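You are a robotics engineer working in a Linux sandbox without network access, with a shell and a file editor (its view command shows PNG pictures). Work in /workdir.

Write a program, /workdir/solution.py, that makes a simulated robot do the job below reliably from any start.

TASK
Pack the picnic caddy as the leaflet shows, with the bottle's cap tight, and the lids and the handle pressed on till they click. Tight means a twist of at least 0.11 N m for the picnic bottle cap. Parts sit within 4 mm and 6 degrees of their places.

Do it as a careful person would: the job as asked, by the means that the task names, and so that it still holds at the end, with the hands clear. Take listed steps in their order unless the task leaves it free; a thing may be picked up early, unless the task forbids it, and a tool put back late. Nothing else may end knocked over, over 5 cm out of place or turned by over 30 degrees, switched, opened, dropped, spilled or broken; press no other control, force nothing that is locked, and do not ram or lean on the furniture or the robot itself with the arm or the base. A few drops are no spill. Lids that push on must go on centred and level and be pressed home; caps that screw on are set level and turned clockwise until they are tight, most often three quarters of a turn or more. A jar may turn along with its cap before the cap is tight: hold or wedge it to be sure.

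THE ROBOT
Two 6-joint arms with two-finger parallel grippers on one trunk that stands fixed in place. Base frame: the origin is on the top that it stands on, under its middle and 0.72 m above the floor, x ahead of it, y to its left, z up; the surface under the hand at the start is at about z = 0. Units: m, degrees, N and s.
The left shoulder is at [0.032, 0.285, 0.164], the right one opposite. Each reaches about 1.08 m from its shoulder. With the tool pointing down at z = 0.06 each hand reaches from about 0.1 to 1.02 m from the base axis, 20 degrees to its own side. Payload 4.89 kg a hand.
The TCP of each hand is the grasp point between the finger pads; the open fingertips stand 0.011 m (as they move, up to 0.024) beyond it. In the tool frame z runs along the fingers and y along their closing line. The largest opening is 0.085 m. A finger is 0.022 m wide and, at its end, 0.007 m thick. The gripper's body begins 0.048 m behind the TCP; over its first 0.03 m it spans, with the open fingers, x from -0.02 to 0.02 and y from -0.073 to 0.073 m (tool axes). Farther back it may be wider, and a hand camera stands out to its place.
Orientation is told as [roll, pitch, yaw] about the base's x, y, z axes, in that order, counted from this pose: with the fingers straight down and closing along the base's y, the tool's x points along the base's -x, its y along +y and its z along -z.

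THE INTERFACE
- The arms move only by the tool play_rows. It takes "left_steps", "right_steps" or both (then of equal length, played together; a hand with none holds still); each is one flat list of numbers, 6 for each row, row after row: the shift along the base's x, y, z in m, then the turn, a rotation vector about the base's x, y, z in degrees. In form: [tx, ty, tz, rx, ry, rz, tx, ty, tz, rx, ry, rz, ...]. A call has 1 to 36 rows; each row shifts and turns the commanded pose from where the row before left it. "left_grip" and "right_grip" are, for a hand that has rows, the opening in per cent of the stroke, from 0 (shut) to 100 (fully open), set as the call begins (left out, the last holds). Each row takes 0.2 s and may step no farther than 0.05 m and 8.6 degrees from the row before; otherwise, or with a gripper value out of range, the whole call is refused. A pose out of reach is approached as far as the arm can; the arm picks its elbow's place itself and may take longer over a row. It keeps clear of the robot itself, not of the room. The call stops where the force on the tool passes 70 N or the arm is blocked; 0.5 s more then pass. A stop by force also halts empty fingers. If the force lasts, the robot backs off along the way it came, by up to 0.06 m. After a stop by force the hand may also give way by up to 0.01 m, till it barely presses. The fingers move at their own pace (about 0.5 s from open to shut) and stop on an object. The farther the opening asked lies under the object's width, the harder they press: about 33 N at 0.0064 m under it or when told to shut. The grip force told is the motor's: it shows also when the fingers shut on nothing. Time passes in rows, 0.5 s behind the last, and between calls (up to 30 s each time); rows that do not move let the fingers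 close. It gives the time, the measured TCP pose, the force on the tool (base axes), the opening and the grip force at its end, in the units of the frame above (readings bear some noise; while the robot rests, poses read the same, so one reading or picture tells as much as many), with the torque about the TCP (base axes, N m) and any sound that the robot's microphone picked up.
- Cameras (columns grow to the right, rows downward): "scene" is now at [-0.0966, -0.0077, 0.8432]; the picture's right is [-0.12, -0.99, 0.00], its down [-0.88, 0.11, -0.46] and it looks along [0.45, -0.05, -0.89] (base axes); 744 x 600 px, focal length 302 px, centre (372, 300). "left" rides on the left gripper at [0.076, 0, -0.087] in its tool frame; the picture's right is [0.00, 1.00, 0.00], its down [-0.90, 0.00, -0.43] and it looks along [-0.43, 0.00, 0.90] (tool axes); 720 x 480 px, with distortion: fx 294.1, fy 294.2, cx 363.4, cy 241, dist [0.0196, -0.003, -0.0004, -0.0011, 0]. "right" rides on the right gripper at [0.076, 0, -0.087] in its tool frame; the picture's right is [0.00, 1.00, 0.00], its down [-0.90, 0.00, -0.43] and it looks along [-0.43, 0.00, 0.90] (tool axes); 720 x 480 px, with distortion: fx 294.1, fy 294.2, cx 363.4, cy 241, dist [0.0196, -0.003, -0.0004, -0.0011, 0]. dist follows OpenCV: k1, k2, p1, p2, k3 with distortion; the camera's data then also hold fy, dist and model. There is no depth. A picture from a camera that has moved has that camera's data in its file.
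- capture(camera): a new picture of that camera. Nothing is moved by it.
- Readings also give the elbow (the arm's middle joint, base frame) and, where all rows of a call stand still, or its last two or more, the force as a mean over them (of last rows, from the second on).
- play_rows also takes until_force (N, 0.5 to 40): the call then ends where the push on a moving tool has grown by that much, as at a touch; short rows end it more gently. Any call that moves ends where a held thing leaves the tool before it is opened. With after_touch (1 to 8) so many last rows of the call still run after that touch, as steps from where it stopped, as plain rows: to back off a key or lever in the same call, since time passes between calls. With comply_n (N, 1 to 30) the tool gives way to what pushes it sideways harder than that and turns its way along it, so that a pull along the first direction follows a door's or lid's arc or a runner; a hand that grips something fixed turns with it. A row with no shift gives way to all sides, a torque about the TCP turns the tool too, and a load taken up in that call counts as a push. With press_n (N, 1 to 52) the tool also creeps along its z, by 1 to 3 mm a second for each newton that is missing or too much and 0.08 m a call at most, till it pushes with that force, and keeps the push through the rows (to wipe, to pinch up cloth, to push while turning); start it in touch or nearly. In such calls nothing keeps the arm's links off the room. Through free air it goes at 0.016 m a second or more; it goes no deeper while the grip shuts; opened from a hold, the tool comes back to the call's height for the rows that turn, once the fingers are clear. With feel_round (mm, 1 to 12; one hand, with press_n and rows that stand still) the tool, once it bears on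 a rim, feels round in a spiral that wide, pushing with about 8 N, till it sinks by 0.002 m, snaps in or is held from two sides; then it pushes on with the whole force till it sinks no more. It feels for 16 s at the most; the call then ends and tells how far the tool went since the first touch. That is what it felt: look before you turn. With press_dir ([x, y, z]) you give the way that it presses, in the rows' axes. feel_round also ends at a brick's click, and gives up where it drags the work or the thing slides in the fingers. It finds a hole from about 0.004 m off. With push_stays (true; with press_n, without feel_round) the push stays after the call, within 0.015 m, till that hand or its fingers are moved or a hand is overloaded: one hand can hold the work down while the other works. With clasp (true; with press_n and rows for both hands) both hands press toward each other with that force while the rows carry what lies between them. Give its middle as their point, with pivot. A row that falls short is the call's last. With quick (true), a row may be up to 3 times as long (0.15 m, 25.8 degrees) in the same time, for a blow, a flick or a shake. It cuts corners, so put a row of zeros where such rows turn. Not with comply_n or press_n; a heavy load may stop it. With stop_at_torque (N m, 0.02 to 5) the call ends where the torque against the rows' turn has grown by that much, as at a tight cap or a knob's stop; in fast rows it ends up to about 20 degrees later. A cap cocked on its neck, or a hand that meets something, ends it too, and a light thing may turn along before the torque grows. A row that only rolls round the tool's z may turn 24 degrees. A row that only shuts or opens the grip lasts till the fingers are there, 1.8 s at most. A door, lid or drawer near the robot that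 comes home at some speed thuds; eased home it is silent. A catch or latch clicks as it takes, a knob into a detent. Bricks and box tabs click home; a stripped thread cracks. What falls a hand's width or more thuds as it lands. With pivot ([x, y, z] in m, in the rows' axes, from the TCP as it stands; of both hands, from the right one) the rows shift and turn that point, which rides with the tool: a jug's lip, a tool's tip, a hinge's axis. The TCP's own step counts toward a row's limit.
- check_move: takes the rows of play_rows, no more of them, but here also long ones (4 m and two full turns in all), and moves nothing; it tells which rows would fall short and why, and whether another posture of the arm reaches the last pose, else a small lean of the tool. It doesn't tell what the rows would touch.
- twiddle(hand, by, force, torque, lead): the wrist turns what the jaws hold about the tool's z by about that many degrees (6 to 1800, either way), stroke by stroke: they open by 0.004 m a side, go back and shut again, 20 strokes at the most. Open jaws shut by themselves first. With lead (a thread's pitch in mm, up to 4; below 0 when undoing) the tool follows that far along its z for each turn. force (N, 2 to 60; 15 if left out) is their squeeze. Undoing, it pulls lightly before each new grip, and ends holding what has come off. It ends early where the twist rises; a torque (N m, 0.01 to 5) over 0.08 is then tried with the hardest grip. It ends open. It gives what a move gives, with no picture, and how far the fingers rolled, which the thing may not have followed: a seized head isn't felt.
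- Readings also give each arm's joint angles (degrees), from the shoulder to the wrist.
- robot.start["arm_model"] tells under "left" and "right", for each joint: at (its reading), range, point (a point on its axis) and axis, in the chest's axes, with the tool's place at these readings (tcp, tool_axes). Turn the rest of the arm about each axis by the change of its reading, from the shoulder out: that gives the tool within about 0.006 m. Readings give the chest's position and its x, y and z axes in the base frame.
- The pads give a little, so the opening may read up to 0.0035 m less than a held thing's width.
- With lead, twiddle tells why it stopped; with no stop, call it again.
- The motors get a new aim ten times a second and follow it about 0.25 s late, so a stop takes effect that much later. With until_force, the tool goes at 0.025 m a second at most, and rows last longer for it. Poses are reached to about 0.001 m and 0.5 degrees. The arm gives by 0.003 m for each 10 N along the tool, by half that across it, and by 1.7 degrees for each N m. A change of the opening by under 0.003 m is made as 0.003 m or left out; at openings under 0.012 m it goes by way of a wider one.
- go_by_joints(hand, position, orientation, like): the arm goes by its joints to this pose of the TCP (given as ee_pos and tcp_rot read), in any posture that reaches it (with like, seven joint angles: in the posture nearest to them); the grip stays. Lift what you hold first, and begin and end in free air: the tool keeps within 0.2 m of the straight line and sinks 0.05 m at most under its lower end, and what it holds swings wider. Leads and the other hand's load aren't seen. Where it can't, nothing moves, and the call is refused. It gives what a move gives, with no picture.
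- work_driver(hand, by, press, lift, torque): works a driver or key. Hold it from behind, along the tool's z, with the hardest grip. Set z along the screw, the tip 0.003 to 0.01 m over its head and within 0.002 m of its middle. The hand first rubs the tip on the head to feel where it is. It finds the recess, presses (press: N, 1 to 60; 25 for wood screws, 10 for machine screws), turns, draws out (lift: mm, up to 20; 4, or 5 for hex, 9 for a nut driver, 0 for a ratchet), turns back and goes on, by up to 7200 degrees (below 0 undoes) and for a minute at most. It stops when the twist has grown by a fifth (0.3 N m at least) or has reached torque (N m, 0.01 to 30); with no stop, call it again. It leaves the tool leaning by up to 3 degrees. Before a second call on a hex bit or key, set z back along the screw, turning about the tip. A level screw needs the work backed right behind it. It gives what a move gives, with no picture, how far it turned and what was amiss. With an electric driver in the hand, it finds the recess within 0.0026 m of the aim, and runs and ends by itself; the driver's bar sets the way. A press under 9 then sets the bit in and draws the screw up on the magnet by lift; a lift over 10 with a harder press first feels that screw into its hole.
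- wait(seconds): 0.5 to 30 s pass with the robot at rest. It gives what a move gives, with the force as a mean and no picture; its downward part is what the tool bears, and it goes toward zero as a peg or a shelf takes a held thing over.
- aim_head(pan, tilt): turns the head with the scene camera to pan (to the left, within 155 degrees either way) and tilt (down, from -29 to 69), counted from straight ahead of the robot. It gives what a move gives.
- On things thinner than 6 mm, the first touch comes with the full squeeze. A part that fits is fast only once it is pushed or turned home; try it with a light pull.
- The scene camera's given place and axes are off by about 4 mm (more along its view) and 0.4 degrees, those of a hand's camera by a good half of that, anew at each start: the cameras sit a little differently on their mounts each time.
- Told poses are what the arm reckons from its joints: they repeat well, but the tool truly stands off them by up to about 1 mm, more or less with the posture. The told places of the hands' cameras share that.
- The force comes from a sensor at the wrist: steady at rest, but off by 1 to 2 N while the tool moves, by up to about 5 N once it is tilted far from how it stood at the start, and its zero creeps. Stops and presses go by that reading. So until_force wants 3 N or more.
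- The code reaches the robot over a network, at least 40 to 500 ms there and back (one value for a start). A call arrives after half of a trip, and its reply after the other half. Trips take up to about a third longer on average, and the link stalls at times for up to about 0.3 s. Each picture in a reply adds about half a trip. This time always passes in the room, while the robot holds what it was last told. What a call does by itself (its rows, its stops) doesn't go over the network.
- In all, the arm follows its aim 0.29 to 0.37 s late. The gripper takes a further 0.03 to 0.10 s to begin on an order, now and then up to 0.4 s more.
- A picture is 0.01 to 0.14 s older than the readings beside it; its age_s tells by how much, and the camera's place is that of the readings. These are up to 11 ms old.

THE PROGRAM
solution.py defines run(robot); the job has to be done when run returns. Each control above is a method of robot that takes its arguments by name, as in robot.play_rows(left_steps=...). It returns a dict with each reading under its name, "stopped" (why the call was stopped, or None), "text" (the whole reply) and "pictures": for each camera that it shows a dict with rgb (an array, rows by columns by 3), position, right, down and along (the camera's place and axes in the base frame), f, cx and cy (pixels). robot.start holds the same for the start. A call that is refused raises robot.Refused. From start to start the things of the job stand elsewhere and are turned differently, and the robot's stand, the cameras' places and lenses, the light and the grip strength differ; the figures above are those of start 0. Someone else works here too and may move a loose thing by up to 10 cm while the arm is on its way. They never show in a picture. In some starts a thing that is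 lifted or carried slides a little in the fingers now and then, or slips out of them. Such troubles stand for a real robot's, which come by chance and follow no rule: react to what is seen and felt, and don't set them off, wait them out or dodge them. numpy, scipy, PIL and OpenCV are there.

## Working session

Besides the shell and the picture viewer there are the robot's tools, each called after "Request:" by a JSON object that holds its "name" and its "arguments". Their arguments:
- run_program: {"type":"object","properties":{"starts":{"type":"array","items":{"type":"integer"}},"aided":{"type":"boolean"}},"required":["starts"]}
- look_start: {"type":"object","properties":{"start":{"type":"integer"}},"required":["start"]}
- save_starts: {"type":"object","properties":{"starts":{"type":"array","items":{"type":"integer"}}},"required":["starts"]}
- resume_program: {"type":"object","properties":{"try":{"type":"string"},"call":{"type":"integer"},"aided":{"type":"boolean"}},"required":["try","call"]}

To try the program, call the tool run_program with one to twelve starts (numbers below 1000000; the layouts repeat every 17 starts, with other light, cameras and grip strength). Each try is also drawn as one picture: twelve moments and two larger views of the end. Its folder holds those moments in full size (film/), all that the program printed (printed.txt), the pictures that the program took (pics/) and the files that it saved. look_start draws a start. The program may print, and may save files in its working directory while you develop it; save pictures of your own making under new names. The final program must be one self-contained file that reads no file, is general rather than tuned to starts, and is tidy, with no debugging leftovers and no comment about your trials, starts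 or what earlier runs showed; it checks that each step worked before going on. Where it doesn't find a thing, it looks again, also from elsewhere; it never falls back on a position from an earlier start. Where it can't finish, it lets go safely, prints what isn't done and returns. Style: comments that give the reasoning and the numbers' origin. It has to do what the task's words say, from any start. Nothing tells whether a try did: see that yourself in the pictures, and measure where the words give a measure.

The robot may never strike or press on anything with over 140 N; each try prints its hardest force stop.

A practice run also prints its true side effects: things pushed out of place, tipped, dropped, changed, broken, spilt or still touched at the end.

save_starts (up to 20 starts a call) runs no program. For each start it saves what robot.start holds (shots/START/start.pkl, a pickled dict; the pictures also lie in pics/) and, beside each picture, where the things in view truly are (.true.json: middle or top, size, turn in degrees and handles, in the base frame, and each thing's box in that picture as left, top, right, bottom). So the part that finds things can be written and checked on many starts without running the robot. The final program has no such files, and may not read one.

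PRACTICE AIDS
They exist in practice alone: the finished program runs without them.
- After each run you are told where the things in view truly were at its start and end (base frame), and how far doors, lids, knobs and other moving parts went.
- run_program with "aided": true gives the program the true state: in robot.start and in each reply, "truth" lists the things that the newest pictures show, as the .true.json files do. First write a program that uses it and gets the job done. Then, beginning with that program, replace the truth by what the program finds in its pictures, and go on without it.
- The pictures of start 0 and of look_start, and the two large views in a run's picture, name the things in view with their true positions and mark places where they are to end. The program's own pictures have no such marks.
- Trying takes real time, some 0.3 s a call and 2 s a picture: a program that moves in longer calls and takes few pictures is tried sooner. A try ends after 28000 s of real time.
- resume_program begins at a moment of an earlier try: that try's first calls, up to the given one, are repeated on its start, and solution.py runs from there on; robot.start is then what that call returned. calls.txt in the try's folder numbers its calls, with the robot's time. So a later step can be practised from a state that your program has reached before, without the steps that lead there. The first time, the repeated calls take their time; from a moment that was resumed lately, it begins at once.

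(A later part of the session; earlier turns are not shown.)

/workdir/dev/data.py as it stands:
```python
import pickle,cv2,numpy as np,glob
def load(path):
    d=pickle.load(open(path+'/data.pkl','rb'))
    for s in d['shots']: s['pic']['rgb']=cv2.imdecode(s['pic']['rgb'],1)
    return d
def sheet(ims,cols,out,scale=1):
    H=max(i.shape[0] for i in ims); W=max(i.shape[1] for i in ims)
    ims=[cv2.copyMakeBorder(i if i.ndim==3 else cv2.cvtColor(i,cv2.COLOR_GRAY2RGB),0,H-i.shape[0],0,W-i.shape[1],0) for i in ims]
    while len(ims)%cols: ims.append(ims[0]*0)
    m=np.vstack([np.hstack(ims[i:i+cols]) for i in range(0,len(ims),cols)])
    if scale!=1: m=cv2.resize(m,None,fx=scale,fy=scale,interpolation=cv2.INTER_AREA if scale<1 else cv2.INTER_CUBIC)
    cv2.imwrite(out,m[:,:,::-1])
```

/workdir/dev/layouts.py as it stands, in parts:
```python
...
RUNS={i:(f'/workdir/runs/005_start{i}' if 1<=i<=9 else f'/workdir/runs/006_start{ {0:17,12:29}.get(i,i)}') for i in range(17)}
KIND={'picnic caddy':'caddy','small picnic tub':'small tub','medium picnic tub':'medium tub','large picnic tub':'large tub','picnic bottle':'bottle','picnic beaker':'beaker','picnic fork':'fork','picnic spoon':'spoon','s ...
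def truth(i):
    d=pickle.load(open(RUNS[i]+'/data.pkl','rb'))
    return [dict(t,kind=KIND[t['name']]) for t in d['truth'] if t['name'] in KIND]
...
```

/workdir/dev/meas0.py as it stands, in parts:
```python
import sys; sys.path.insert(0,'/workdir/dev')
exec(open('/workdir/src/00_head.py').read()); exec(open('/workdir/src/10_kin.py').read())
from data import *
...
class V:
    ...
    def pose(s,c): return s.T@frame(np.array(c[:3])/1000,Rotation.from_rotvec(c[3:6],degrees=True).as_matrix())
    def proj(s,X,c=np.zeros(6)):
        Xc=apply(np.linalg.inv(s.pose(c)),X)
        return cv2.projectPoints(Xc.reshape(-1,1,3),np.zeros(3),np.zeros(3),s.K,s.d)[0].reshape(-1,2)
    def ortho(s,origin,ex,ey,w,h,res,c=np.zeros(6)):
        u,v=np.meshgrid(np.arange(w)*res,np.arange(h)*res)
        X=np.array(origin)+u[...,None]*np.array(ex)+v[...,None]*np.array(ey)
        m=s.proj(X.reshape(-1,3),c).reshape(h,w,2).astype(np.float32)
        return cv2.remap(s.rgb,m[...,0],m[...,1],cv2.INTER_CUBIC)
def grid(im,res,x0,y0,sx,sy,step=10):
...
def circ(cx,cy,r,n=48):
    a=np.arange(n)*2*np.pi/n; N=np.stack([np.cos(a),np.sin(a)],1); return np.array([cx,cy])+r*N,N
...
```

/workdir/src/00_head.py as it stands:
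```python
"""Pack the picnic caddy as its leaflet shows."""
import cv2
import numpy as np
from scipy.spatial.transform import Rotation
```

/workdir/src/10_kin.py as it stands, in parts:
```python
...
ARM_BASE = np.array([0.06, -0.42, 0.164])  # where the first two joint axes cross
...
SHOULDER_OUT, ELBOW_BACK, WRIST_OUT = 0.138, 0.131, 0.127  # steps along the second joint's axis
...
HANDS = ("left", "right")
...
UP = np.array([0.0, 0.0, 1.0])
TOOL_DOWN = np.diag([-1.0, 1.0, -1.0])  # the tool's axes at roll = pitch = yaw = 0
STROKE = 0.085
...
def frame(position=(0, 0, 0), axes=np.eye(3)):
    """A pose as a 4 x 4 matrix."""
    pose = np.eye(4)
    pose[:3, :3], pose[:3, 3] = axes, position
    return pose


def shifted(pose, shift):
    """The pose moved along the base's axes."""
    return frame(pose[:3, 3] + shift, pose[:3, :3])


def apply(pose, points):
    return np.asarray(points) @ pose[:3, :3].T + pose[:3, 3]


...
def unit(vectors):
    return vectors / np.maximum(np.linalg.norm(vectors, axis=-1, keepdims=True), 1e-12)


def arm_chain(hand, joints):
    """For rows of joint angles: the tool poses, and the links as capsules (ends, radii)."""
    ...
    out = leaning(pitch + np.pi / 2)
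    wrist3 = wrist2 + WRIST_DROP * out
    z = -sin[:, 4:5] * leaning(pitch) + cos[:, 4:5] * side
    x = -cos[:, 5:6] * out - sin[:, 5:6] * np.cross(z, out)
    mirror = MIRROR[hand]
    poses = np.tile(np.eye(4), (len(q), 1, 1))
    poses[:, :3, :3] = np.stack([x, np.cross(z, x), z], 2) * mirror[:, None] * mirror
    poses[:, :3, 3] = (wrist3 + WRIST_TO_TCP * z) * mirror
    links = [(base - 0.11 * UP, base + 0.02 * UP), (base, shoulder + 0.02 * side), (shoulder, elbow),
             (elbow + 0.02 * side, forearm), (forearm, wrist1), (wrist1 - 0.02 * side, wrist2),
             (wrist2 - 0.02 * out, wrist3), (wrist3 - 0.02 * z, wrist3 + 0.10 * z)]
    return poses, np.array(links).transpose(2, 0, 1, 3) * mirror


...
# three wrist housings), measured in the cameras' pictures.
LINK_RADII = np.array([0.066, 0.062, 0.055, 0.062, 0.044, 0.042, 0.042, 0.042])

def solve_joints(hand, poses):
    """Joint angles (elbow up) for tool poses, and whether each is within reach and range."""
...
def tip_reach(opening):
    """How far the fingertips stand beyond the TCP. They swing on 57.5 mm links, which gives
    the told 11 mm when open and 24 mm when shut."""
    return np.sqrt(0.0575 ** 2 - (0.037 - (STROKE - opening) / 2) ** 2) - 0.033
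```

View /tmp/a.png

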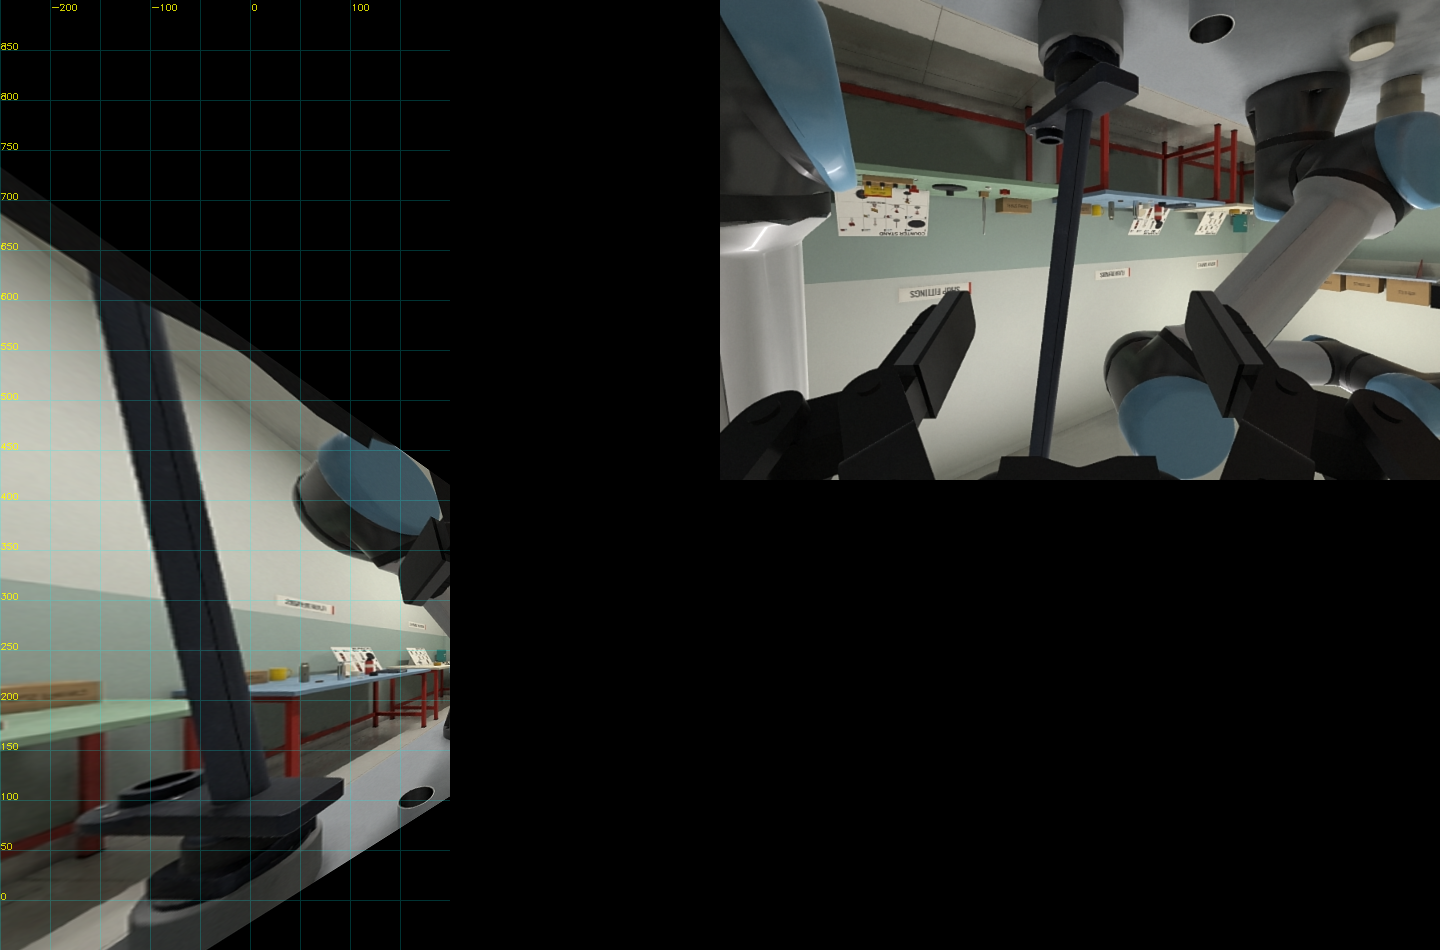

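```bash
cd /workdir/dev && python - <<'E'
from meas0 import *
from layouts import *
for i in range(17):
    s=pickle.load(open(f'../shots/{i}/start.pkl','rb'))
    p=s['pictures']['scene']; print(i,np.round(p['position'],3),s['head pan, tilt'],s['chest position'],np.round(s['arm_model']['right']['joints'][0]['point'],3) if 'joints' in s['arm_model']['right'] else list(s['arm_model']['right'])[:3])
ims=[]
for i in (1,4,11):
    d=load(RUNS[i]); S=[s for s in d['shots'] if s['tag']=='survey']
    for k in (2,3,8,9):
        v=V(S[k]['pic']); im=cv2.resize(v.rgb,None,fx=2,fy=2,interpolation=cv2.INTER_CUBIC); im=(255*(im/255.)**0.6).astype(np.uint8)
        def line(X,col):
            p=v.proj(np.array(X,float))*2+0.5; cv2.polylines(im,[p.astype(np.int32)],False,col,1)
        for z in(0,0.05): line(np.c_[circ(0,0,0.05)[0],np.full(48,z)],(255,255,0))
        line([[-0.015,0,0.1],[-0.04,0,0.21],[-0.07,0,0.35]],(255,0,0))
        line([[0.04,0.03,0.1],[0.04,-0.03,0.1],[-0.08,-0.03,0.1],[-0.08,0.03,0.1],[0.04,0.03,0.1]],(0,255,0))
        c=(v.proj(np.array([[0,0,0.06]]))[0]*2).astype(int); x=np.clip(c[0]-170,0,1440-340); y=np.clip(c[1]-150,0,960-300)
        ims.append(im[y:y+300,x:x+340])
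sheet(ims,4,'/tmp/a.png')
E
```

```text
0 [-0.097 -0.008  0.843] [-6.9, 62.8] [-0.0, 0.0001, 0.164] ['at', 'range', 'point']
1 [-0.096 -0.013  0.844] [-11.4, 61.8] [-0.0, 0.0001, 0.1641] ['at', 'range', 'point']
2 [-0.094 -0.008  0.846] [-6.6, 60.3] [0.0, 0.0001, 0.1639] ['at', 'range', 'point']
3 [-0.087 -0.004  0.852] [-3.3, 55.1] [-0.0, -0.0, 0.1638] ['at', 'range', 'point']
4 [-0.096  0.022  0.847] [18.6, 59.5] [0.0001, -0.0, 0.164] ['at', 'range', 'point']
5 [-0.095 -0.02   0.848] [-16.8, 59.1] [0.0, 0.0001, 0.1641] ['at', 'range', 'point']
6 [-0.093 -0.005  0.846] [-4.2, 60.4] [0.0, 0.0, 0.1639] ['at', 'range', 'point']
7 [-0.096 -0.012  0.844] [-10.5, 62.3] [0.0, -0.0001, 0.1639] ['at', 'range', 'point']
8 [-0.086 -0.002  0.854] [-1.8, 54.2] [0.0001, -0.0, 0.164] ['at', 'range', 'point']
9 [-0.093 -0.     0.846] [-0.4, 60.2] [0.0001, 0.0, 0.1639] ['at', 'range', 'point']
10 [-0.092 -0.008  0.848] [-6.3, 58.6] [-0.0, 0.0001, 0.1638] ['at', 'range', 'point']
11 [-0.097 -0.004  0.842] [-3.8, 63.7] [0.0001, 0.0001, 0.1641] ['at', 'range', 'point']
12 [-0.099 -0.022  0.844] [-20.0, 61.9] [-0.0001, 0.0, 0.164] ['at', 'range', 'point']
13 [-0.095 -0.001  0.844] [-1.3, 62.3] [-0.0, 0.0, 0.1641] ['at', 'range', 'point']
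14 [-0.096 -0.018  0.845] [-15.6, 61.1] [0.0001, 0.0001, 0.164] ['at', 'range', 'point']
15 [-0.094 -0.003  0.845] [-2.5, 61.1] [0.0, -0.0001, 0.164] ['at', 'range', 'point']
16 [-0.093 -0.008  0.847] [-7.1, 59.7] [-0.0001, 0.0001, 0.1644] ['at', 'range', 'point']
```

View /tmp/a.png

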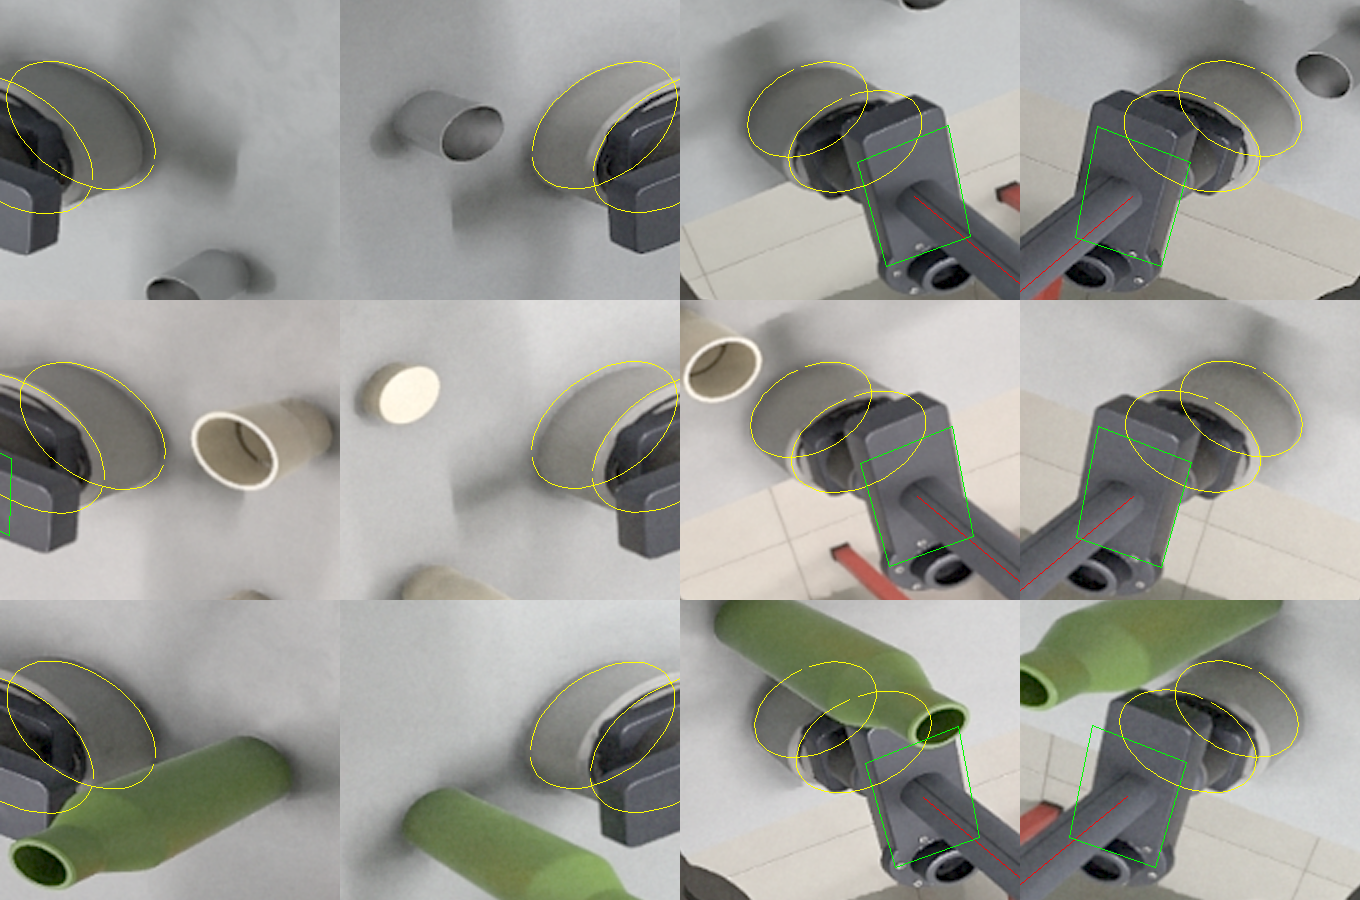

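```bash
cd /workdir/dev && python - <<'E'
from meas0 import *
from layouts import *
def capsules(v,state,sc=1.5,hands=HANDS):
    im=cv2.resize(v.rgb,None,fx=sc,fy=sc,interpolation=cv2.INTER_CUBIC); im=(255*(im/255.)**0.7).astype(np.uint8)
    for h in hands:
        _,L=arm_chain(h,np.delete(state[h+'_joint angles'],2))
        for (a,b),r in zip(L[0],LINK_RADII):
            m=np.zeros(im.shape[:2],np.uint8)
            for t in np.linspace(0,1,40):
                c=a+t*(b-a); d=c-v.T[:3,3]; n=np.linalg.norm(d)
                if d@v.T[:3,2]<0.45*n or n<r*1.5: continue
                e1=unit(np.cross(d,[.1,.2,1]));e2=unit(np.cross(d,e1)); an=np.linspace(0,6.283,24)[:,None]
                P=c+r/np.sqrt(1-(r/n)**2)*(np.cos(an)*e1+np.sin(an)*e2)
                cv2.fillPoly(m,[(v.proj(P)*sc).astype(np.int32)],1)
            cv2.drawContours(im,cv2.findContours(m,0,1)[0],-1,(255,0,0),1)
    return im
S=load('../runs/007_start1')['shots']
a=capsules(V(S[14]['pic']),S[14]['state'],1.3,['right'])
d=load(RUNS[4])['shots']; b=capsules(V(d[-1]['pic']),d[-1]['state'],1.1)
# beaker profile from an oblique survey view
c=np.load('/tmp/c_right1.npy'); ims=[]
d=load(RUNS[1]); T=[t for t in d['truth'] if 'beaker' in t['name']]
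out=[]
for s in d['shots']+S:
    if s['cam']!='right': continue
    v=V(s['pic'])
    for t in T:
        C=np.array(t['centre']); e=C-v.T[:3,3]
        if e@v.T[:3,2]<0.1: continue
        p=v.proj(C[None],c)[0]
        if 30<p[0]<690 and 30<p[1]<270: out.append((abs(unit(e)[2]),v,C,e))
out.sort(key=lambda o:o[0])
for sl,v,C,e in out[:4]:
    ex=unit(np.cross(e,UP)); res=0.00025
    ims.append(grid(v.ortho(C*[1,1,0]-0.04*ex+[0,0,0.09],ex,-UP,320,440,res,c),res,-40,90,1,-1,10)); print(sl,np.linalg.norm(e))
sheet([a,b],2,'/tmp/a.png'); sheet(ims,4,'/tmp/b.png')
E
```

```text
0.7436093964565788 0.5692504721122329
0.751315329528177 0.5626133041441519
0.7636488769137539 0.5327055565694806
0.8186376308938365 0.5172007540597751
```

View /tmp/a.png

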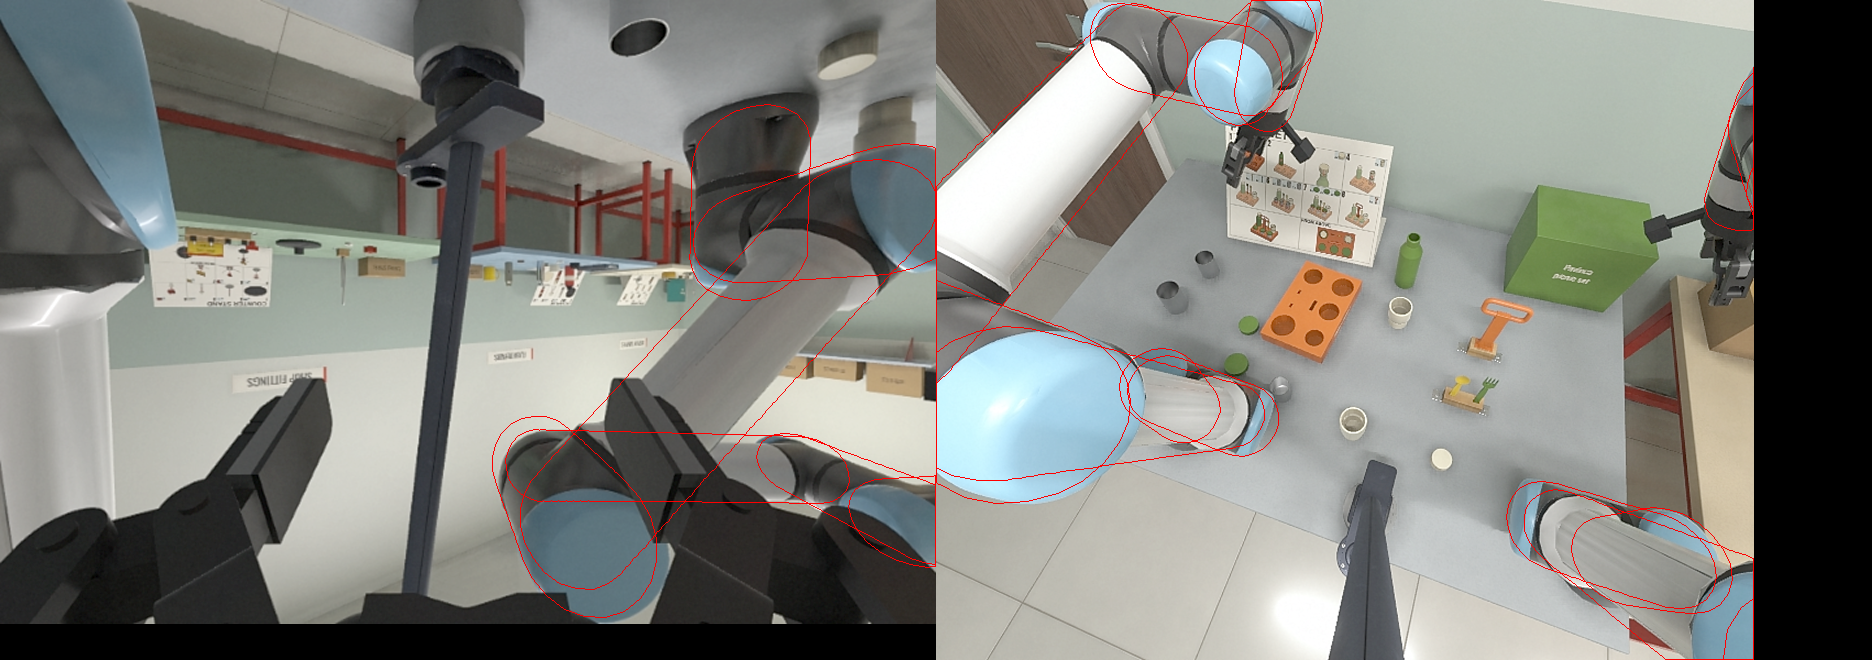

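View /tmp/b.png

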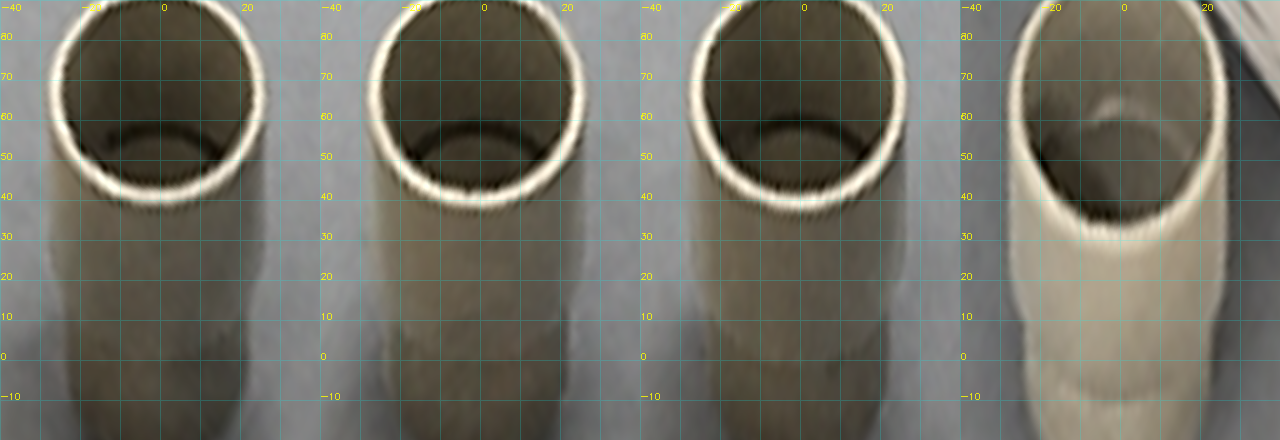

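```bash
cd /workdir
python - <<'E'
p='/workdir/src/10_kin.py'; s=open(p).read()
s=s.replace('''    links = [(base - 0.11 * UP, base + 0.02 * UP), (base, shoulder + 0.02 * side), (shoulder, elbow),
             (elbow + 0.02 * side, forearm), (forearm, wrist1), (wrist1 - 0.02 * side, wrist2),
             (wrist2 - 0.02 * out, wrist3), (wrist3 - 0.02 * z, wrist3 + 0.10 * z)]''','''    links = [(base - 0.16 * UP, base + 0.01 * UP), (base, shoulder + 0.03 * side), (shoulder, elbow),
             (elbow + 0.03 * side, forearm), (forearm, wrist1), (wrist1 - 0.02 * side, wrist2),
             (wrist2 - 0.02 * out, wrist3), (wrist3 - 0.02 * z, wrist3 + 0.13 * z)]''')
s=s.replace("LINK_RADII = np.array([0.066, 0.062, 0.055, 0.062, 0.044, 0.042, 0.042, 0.042])","LINK_RADII = np.array([0.070, 0.062, 0.055, 0.062, 0.044, 0.042, 0.042, 0.040])")
open(p,'w').write(s)
E
cat > src/00_head.py <<'E'
"""Pack the picnic caddy as its leaflet shows."""
import functools
import itertools

import cv2
import numpy as np
from scipy.spatial.transform import Rotation

MM = 0.001


E
cat > src/20_parts.py <<'E'


# ======================================================================================
# The things of the job
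# ======================================================================================
class Solid:
    """A round or a square solid, given by sections (half x, half y, height) in mm."""

    def __init__(self, is_round, sections):
        self.is_round = is_round
        self.half_x, self.half_y, self.z = np.array(sections, float).T * MM

    def distance(self, points):
        x, y, z = np.moveaxis(points, -1, 0)
        half_x = np.interp(z, self.z, self.half_x)
        if self.is_round:
            beyond = [np.hypot(x, y) - half_x]
        else:
            beyond = [abs(x) - half_x, abs(y) - np.interp(z, self.z, self.half_y)]
        beyond = np.array(beyond + [np.maximum(self.z[0] - z, z - self.z[-1])])
        return np.linalg.norm(np.maximum(beyond, 0), axis=0) + np.minimum(beyond.max(0), 0)

    def skin(self):
        """Points on the solid's sides, at most 12 mm apart in height."""
        z = np.linspace(self.z[0], self.z[-1], int(np.ptp(self.z) / 0.012) + 2)
        angles = np.radians(np.arange(0, 360, 22.5))
        ring = np.stack([np.cos(angles), np.sin(angles)], 1)
        if not self.is_round:
            ring /= abs(ring).max(1, keepdims=True)
        half = np.stack([np.interp(z, self.z, self.half_x), np.interp(z, self.z, self.half_y)], 1)
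        return np.c_[(half[:, None] * ring).reshape(-1, 2), np.repeat(z, len(ring))]


def lathe(*profile):
    return Solid(True, [(radius, radius, z) for radius, z in profile])


def block(half_x, half_y, bottom, top):
    return Solid(False, [(half_x, half_y, bottom), (half_x, half_y, top)])


# Shapes in mm, measured in close pictures. A thing's origin is the middle of its foot; flat
# parts are wide along their x.
SHAPES = {
    "caddy": [block(120, 80, 0, 36)],
    "bottle": [lathe((28, 0), (28, 120), (16, 145), (16, 166))],
    "cap": [lathe((20.5, 0), (20.5, 21))],
    "beaker": [lathe((23.3, 0), (23.3, 29.9), (27, 30), (27, 68))],
    "small tub": [lathe((21, 0), (21, 50))],
    "medium tub": [lathe((24, 0), (24, 60))],
    "large tub": [lathe((27, 0), (27, 70))],
    "small lid": [lathe((24.5, 0), (24.5, 13))],
    "medium lid": [lathe((27.5, 0), (27.5, 13))],
    "large lid": [lathe((30.5, 0), (30.5, 13))],
    "fork": [block(6, 2.5, 0, 100), block(12, 2.5, 100, 137)],
    "spoon": [block(6, 2.5, 0, 100), block(14, 3, 100, 136)],
    "handle": [block(14, 3.75, 0, 150), block(21, 12, 26, 30), block(50.5, 6.25, 150, 203)],
    "rack": [block(27, 16, 0, 29)],  # the wood round one flat part's slot
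    "leaflet": [Solid(False, [(210, 96.5, 0), (210, 3, 265)])],
    "gift box": [block(125, 85, 0, 210)],
}
SIZES = ("small", "medium", "large")
TUBS = tuple(size + " tub" for size in SIZES)
LIDS = tuple(size + " lid" for size in SIZES)
FLAT = ("fork", "spoon", "handle")

# The caddy's x runs to the right of the leaflet's view from above, its y to the back.
# Wells are (x, y, radius) and slots (x, y, half x, half y), measured on the caddy's top.
WELLS = {"bottle": (-80, 40, 29.0), "beaker": (80, 40, 24.4), "small tub": (-80, -43, 22.1),
         "medium tub": (0, -43, 25.1), "large tub": (80, -43, 28.1)}
SLOTS = {"fork": (-22, 50, 6.5, 3.03), "spoon": (22, 50, 6.5, 3.03), "handle": (0, 0, 15.5, 4.35)}
CADDY_TOP, WELL_FLOOR = 0.036, 0.006


class Thing:
    def __init__(self, kind, pose):
        self.kind, self.pose, self.shape = kind, pose, SHAPES[kind]
        self.is_round = self.shape[0].is_round
        self.height = self.shape[-1].z[-1]
        self.radius = max(solid.half_x.max() for solid in self.shape)
        self.skin = np.vstack([solid.skin() for solid in self.shape])
        self.bound = np.linalg.norm(self.skin - self.height / 2 * UP, axis=1).max()

    @property
    def middle(self):
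        return apply(self.pose, self.height / 2 * UP)

    def distance(self, points, far=0.1):
        """Signed distance of points from the thing; beyond far it is not worked out."""
        result = np.full(points.shape[:-1], far)
        near = ((points - self.middle) ** 2).sum(-1) < (self.bound + far) ** 2
        if near.any():
            local = (points[near] - self.pose[:3, 3]) @ self.pose[:3, :3]
            result[near] = np.min([solid.distance(local) for solid in self.shape], 0)
        return result
E
cat > src/30_room.py <<'E'


# ======================================================================================
# Clearance and paths
# ======================================================================================
def box_points(x, y, z):
    """Points on the surface of a box (ranges in m), at most 14 mm apart."""
    axes = [np.linspace(low, high, int((high - low) / 0.014) + 2) for low, high in (x, y, z)]
    grid = np.stack(np.meshgrid(*axes), -1).reshape(-1, 3)
    return grid[((grid == grid.min(0)) | (grid == grid.max(0))).any(1)]


def gripper_boxes(opening):
    """The gripper as boxes in the tool's frame: those of the two pads, then all the others.
    The task's figures are completed by pictures of one hand taken with the other."""
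    face, tip = opening / 2, tip_reach(opening)
    span = 0.063 + 0.012 * opening / STROKE

    def both_sides(x, y, z):
        return [(x, y, z), (x, (-y[1], -y[0]), z)]

    pads = (both_sides((-0.011, 0.011), (face, face + 0.007), (tip - 0.006, tip))
            + both_sides((-0.011, 0.011), (face, face + 0.013), (tip - 0.038, tip - 0.006)))
    rest = both_sides((-0.02, 0.02), (face, face + 0.033), (tip - 0.062, tip - 0.038))  # knuckles
    rest += [((-0.02, 0.02), (-span, span), (-0.09, tip - 0.062)),  # links and palm
             ((0.065, 0.105), (-0.021, 0.021), (-0.117, -0.078)),  # camera
             ((-0.058, -0.03), (-0.017, 0.017), (-0.122, -0.082))]  # box across from the camera
    return pads, rest


@functools.lru_cache(maxsize=64)
def gripper_points(opening):
    return [np.vstack([box_points(*box) for box in boxes]) for boxes in gripper_boxes(opening)]


def along_links(links):
    """Middles and radii of balls that fill an arm's links, from the shoulder on."""
    counts = {1: 5, 2: 10, 3: 5, 4: 11, 5: 5, 6: 4, 7: 6}  # enough for a ball every 40 to 50 mm
    index = np.repeat(list(counts), list(counts.values()))
    share = np.concatenate([np.linspace(0, 1, n) for n in counts.values()])[:, None]
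    return links[:, index, 0] * (1 - share) + links[:, index, 1] * share, LINK_RADII[index], index


def capsule_distance(points, ends, radius):
    """Distance of points (N x P x 3) from a capsule, or from one capsule for each N."""
    start, axis = ends[..., None, 0, :], ends[..., None, 1, :] - ends[..., None, 0, :]
    offset = points - start
    share = np.clip((offset * axis).sum(-1) / (axis * axis).sum(-1), 0, 1)
    return np.linalg.norm(offset - share[..., None] * axis, axis=-1) - radius


# The robot's own head post as capsules: foot, bracket, pole and head.
POST = [(np.array(ends), radius) for ends, radius in (
    ([[0, 0, 0], [0, 0, 0.04]], 0.052), ([[-0.12, 0, 0.09], [0.05, 0, 0.09]], 0.033),
    ([[-0.012, 0, 0.1], [-0.165, 0, 0.79]], 0.022), ([[-0.17, 0, 0.85], [-0.12, 0, 0.85]], 0.09))]


def arm_capsules(hand, joints):
    """An idle arm as capsules; fat ones stand for its gripper and camera."""
    poses, links = arm_chain(hand, joints)
    gripper = [([[0, -0.045, -0.06], [0, 0.045, -0.06]], 0.04), ([[0, -0.04, 0], [0, 0.04, 0]], 0.025),
               ([[-0.04, 0, -0.1], [0.085, 0, -0.1]], 0.033)]
    return list(zip(links[0], LINK_RADII)) + [(apply(poses[0], ends), radius) for ends, radius in gripper]


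def carried(poses, points):
    """Points of the tool's frame in the base frame, for each of the poses."""
    return points @ poses[:, :3, :3].transpose(0, 2, 1) + poses[:, None, :3, 3]


class Sweep:
    """Judges postures of one arm: with this opening and load, among these things and capsules."""

    # What the models may be off by: the pads are known best, the arms' housings worst.
    HAND_DOUBT, ARM_DOUBT, ROBOT_DOUBT = 0.003, 0.010, 0.012
    AMPLE = 0.025  # more room than this earns nothing
    WALL_GAP = 0.07  # the wall stands at least so far behind the gift box's or the leaflet's middle

    def __init__(self, hand, things, capsules, opening=STROKE, load=None):
        self.hand, self.things, self.capsules, self.load = hand, things, capsules, load
        self.pads, self.body = gripper_points(round(opening, 3))

    def slack(self, joints):
        """Spare room (N x 5) of the pads, the rest of the hand, the arm and the load among the
        things, and of all these against the robot itself."""
        poses, links = arm_chain(self.hand, joints)
        balls, radii, index = along_links(links)
        pads, body = carried(poses, self.pads), carried(poses, self.body)
        load = pads if self.load is None else carried(poses, self.load)
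        groups = [(pads, 0.0), (body, self.HAND_DOUBT), (balls, radii + self.ARM_DOUBT), (load, 0.0)]
        slack = np.full((len(poses), 5), self.AMPLE)
        for column, (points, size) in enumerate(groups):
            for thing in self.things:
                gaps = thing.distance(points, np.max(size) + self.AMPLE) - size
                slack[:, column] = np.minimum(slack[:, column], gaps.min(1))
        for column in (1, 2):
            points, size = groups[column]
            slack[:, column] = np.minimum(slack[:, column], (points[..., 2] - size).min(1))
        # Pads and loads work right at the table, so for them it only counts once they are in it.
        for column in (0, 3):
            lowest = groups[column][0][..., 2].min(1)
            slack[:, column] = np.where(lowest < 0.0015, lowest - 0.0015, slack[:, column])
        hand = np.concatenate([pads[:, ::3], body[:, ::2], load[:, ::5]], 1)
        points = np.concatenate([hand, balls], 1)
        sizes = np.r_[np.zeros(hand.shape[1]), radii]
        gaps = [(capsule_distance(points, *capsule) - sizes).min(1) for capsule in self.capsules]
        outer = np.r_[np.ones(hand.shape[1], bool), index >= 6]  # what can meet the arm's own links
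        for link in range(3):
            gaps.append((capsule_distance(points[:, outer], links[:, link], LINK_RADII[link]) - sizes[outer]).min(1))
        gaps.append(capsule_distance(hand, links[:, 4], LINK_RADII[4]).min(1))
        slack[:, 4] = np.minimum(np.min(gaps, 0) - self.ROBOT_DOUBT, self.AMPLE)
        return slack

    def strain(self, joints):
        """For each posture 0 with ample room, growing as it shrinks, infinite with none."""
        slack = self.slack(joints)
        return np.where(slack.min(1) > 0, ((1 - slack / self.AMPLE) ** 2).sum(1), np.inf)

    def route(self, start, goal, vias=()):
        """A path of joint angles from start to goal, or None: straight up, across by the joints
        and straight down. The lowest one with room wins, since a load then has least to fall."""
        ends = arm_chain(self.hand, [start, goal])[0]
        least = np.minimum(self.slack([start, goal]).min(0), 0) - 0.001  # it may begin in a tight spot
        for via in [()] + [(joints,) for joints in vias]:
            best, best_cost = None, np.inf
            for height in np.r_[0, ends[:, 2, 3].min() + np.arange(0.04, 0.42, 0.05)]:
                (up, up_ok), (down, down_ok) = (solve_joints(self.hand, upright_line(end, height)) for end in ends)
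                if not (up_ok[1:].all() and down_ok[1:].all()):
                    continue
                up[0], down[0] = start, goal
                path = fine_path(self.hand, np.vstack([up, *via, down[::-1]]))
                cost = len(path) / 100
                if cost > best_cost:
                    break
                slack = self.slack(path)
                cost += ((1 - slack / self.AMPLE) ** 2).sum() / 20
                if cost < best_cost and (slack > least).all():
                    best, best_cost = path, cost
            if best is not None:
                return best
        return None


def upright_line(pose, height):
    """Poses from this one straight up to that height."""
    rise = max(height - pose[2, 3], 0.0)
    return np.array([shifted(pose, step * UP) for step in np.linspace(0, rise, int(np.ceil(rise / 0.03)) + 1)])


def fine_path(hand, corners):
    """Joint angles along straight lines between the corners, so close together that the tool
    and the wrist step by about 15 mm or 5 degrees at most."""
    poses, links = arm_chain(hand, corners)
    path = [corners[0]]
    for i, (start, end) in enumerate(itertools.pairwise(corners)):
        swing = np.radians(abs(end - start)[0]) * np.linalg.norm(links[i:i + 2, 7, 0] - links[0, 0, 1], axis=1).max()
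        shift = np.linalg.norm(poses[i + 1, :3, 3] - poses[i, :3, 3])
        count = int(np.ceil(max(max(swing, shift) / 0.015, abs(end - start).max() / 5, 1)))
        path.extend(np.linspace(start, end, count + 1)[1:])
    return np.array(path)


def posture(hand_turn, reach, height, roll=0.0):
    """Joint angles with the first and the last joint as given and the tool pointing down, so far
    out from the arm's base and so high."""
    offset = SHOULDER_OUT - ELBOW_BACK + WRIST_OUT
    joints = solve_joints("right", frame([ARM_BASE[0] + reach, ARM_BASE[1] + offset, height], TOOL_DOWN))[0][0]
    joints[0], joints[5] = hand_turn, roll
    return joints
E
```

```text
(no output)
```

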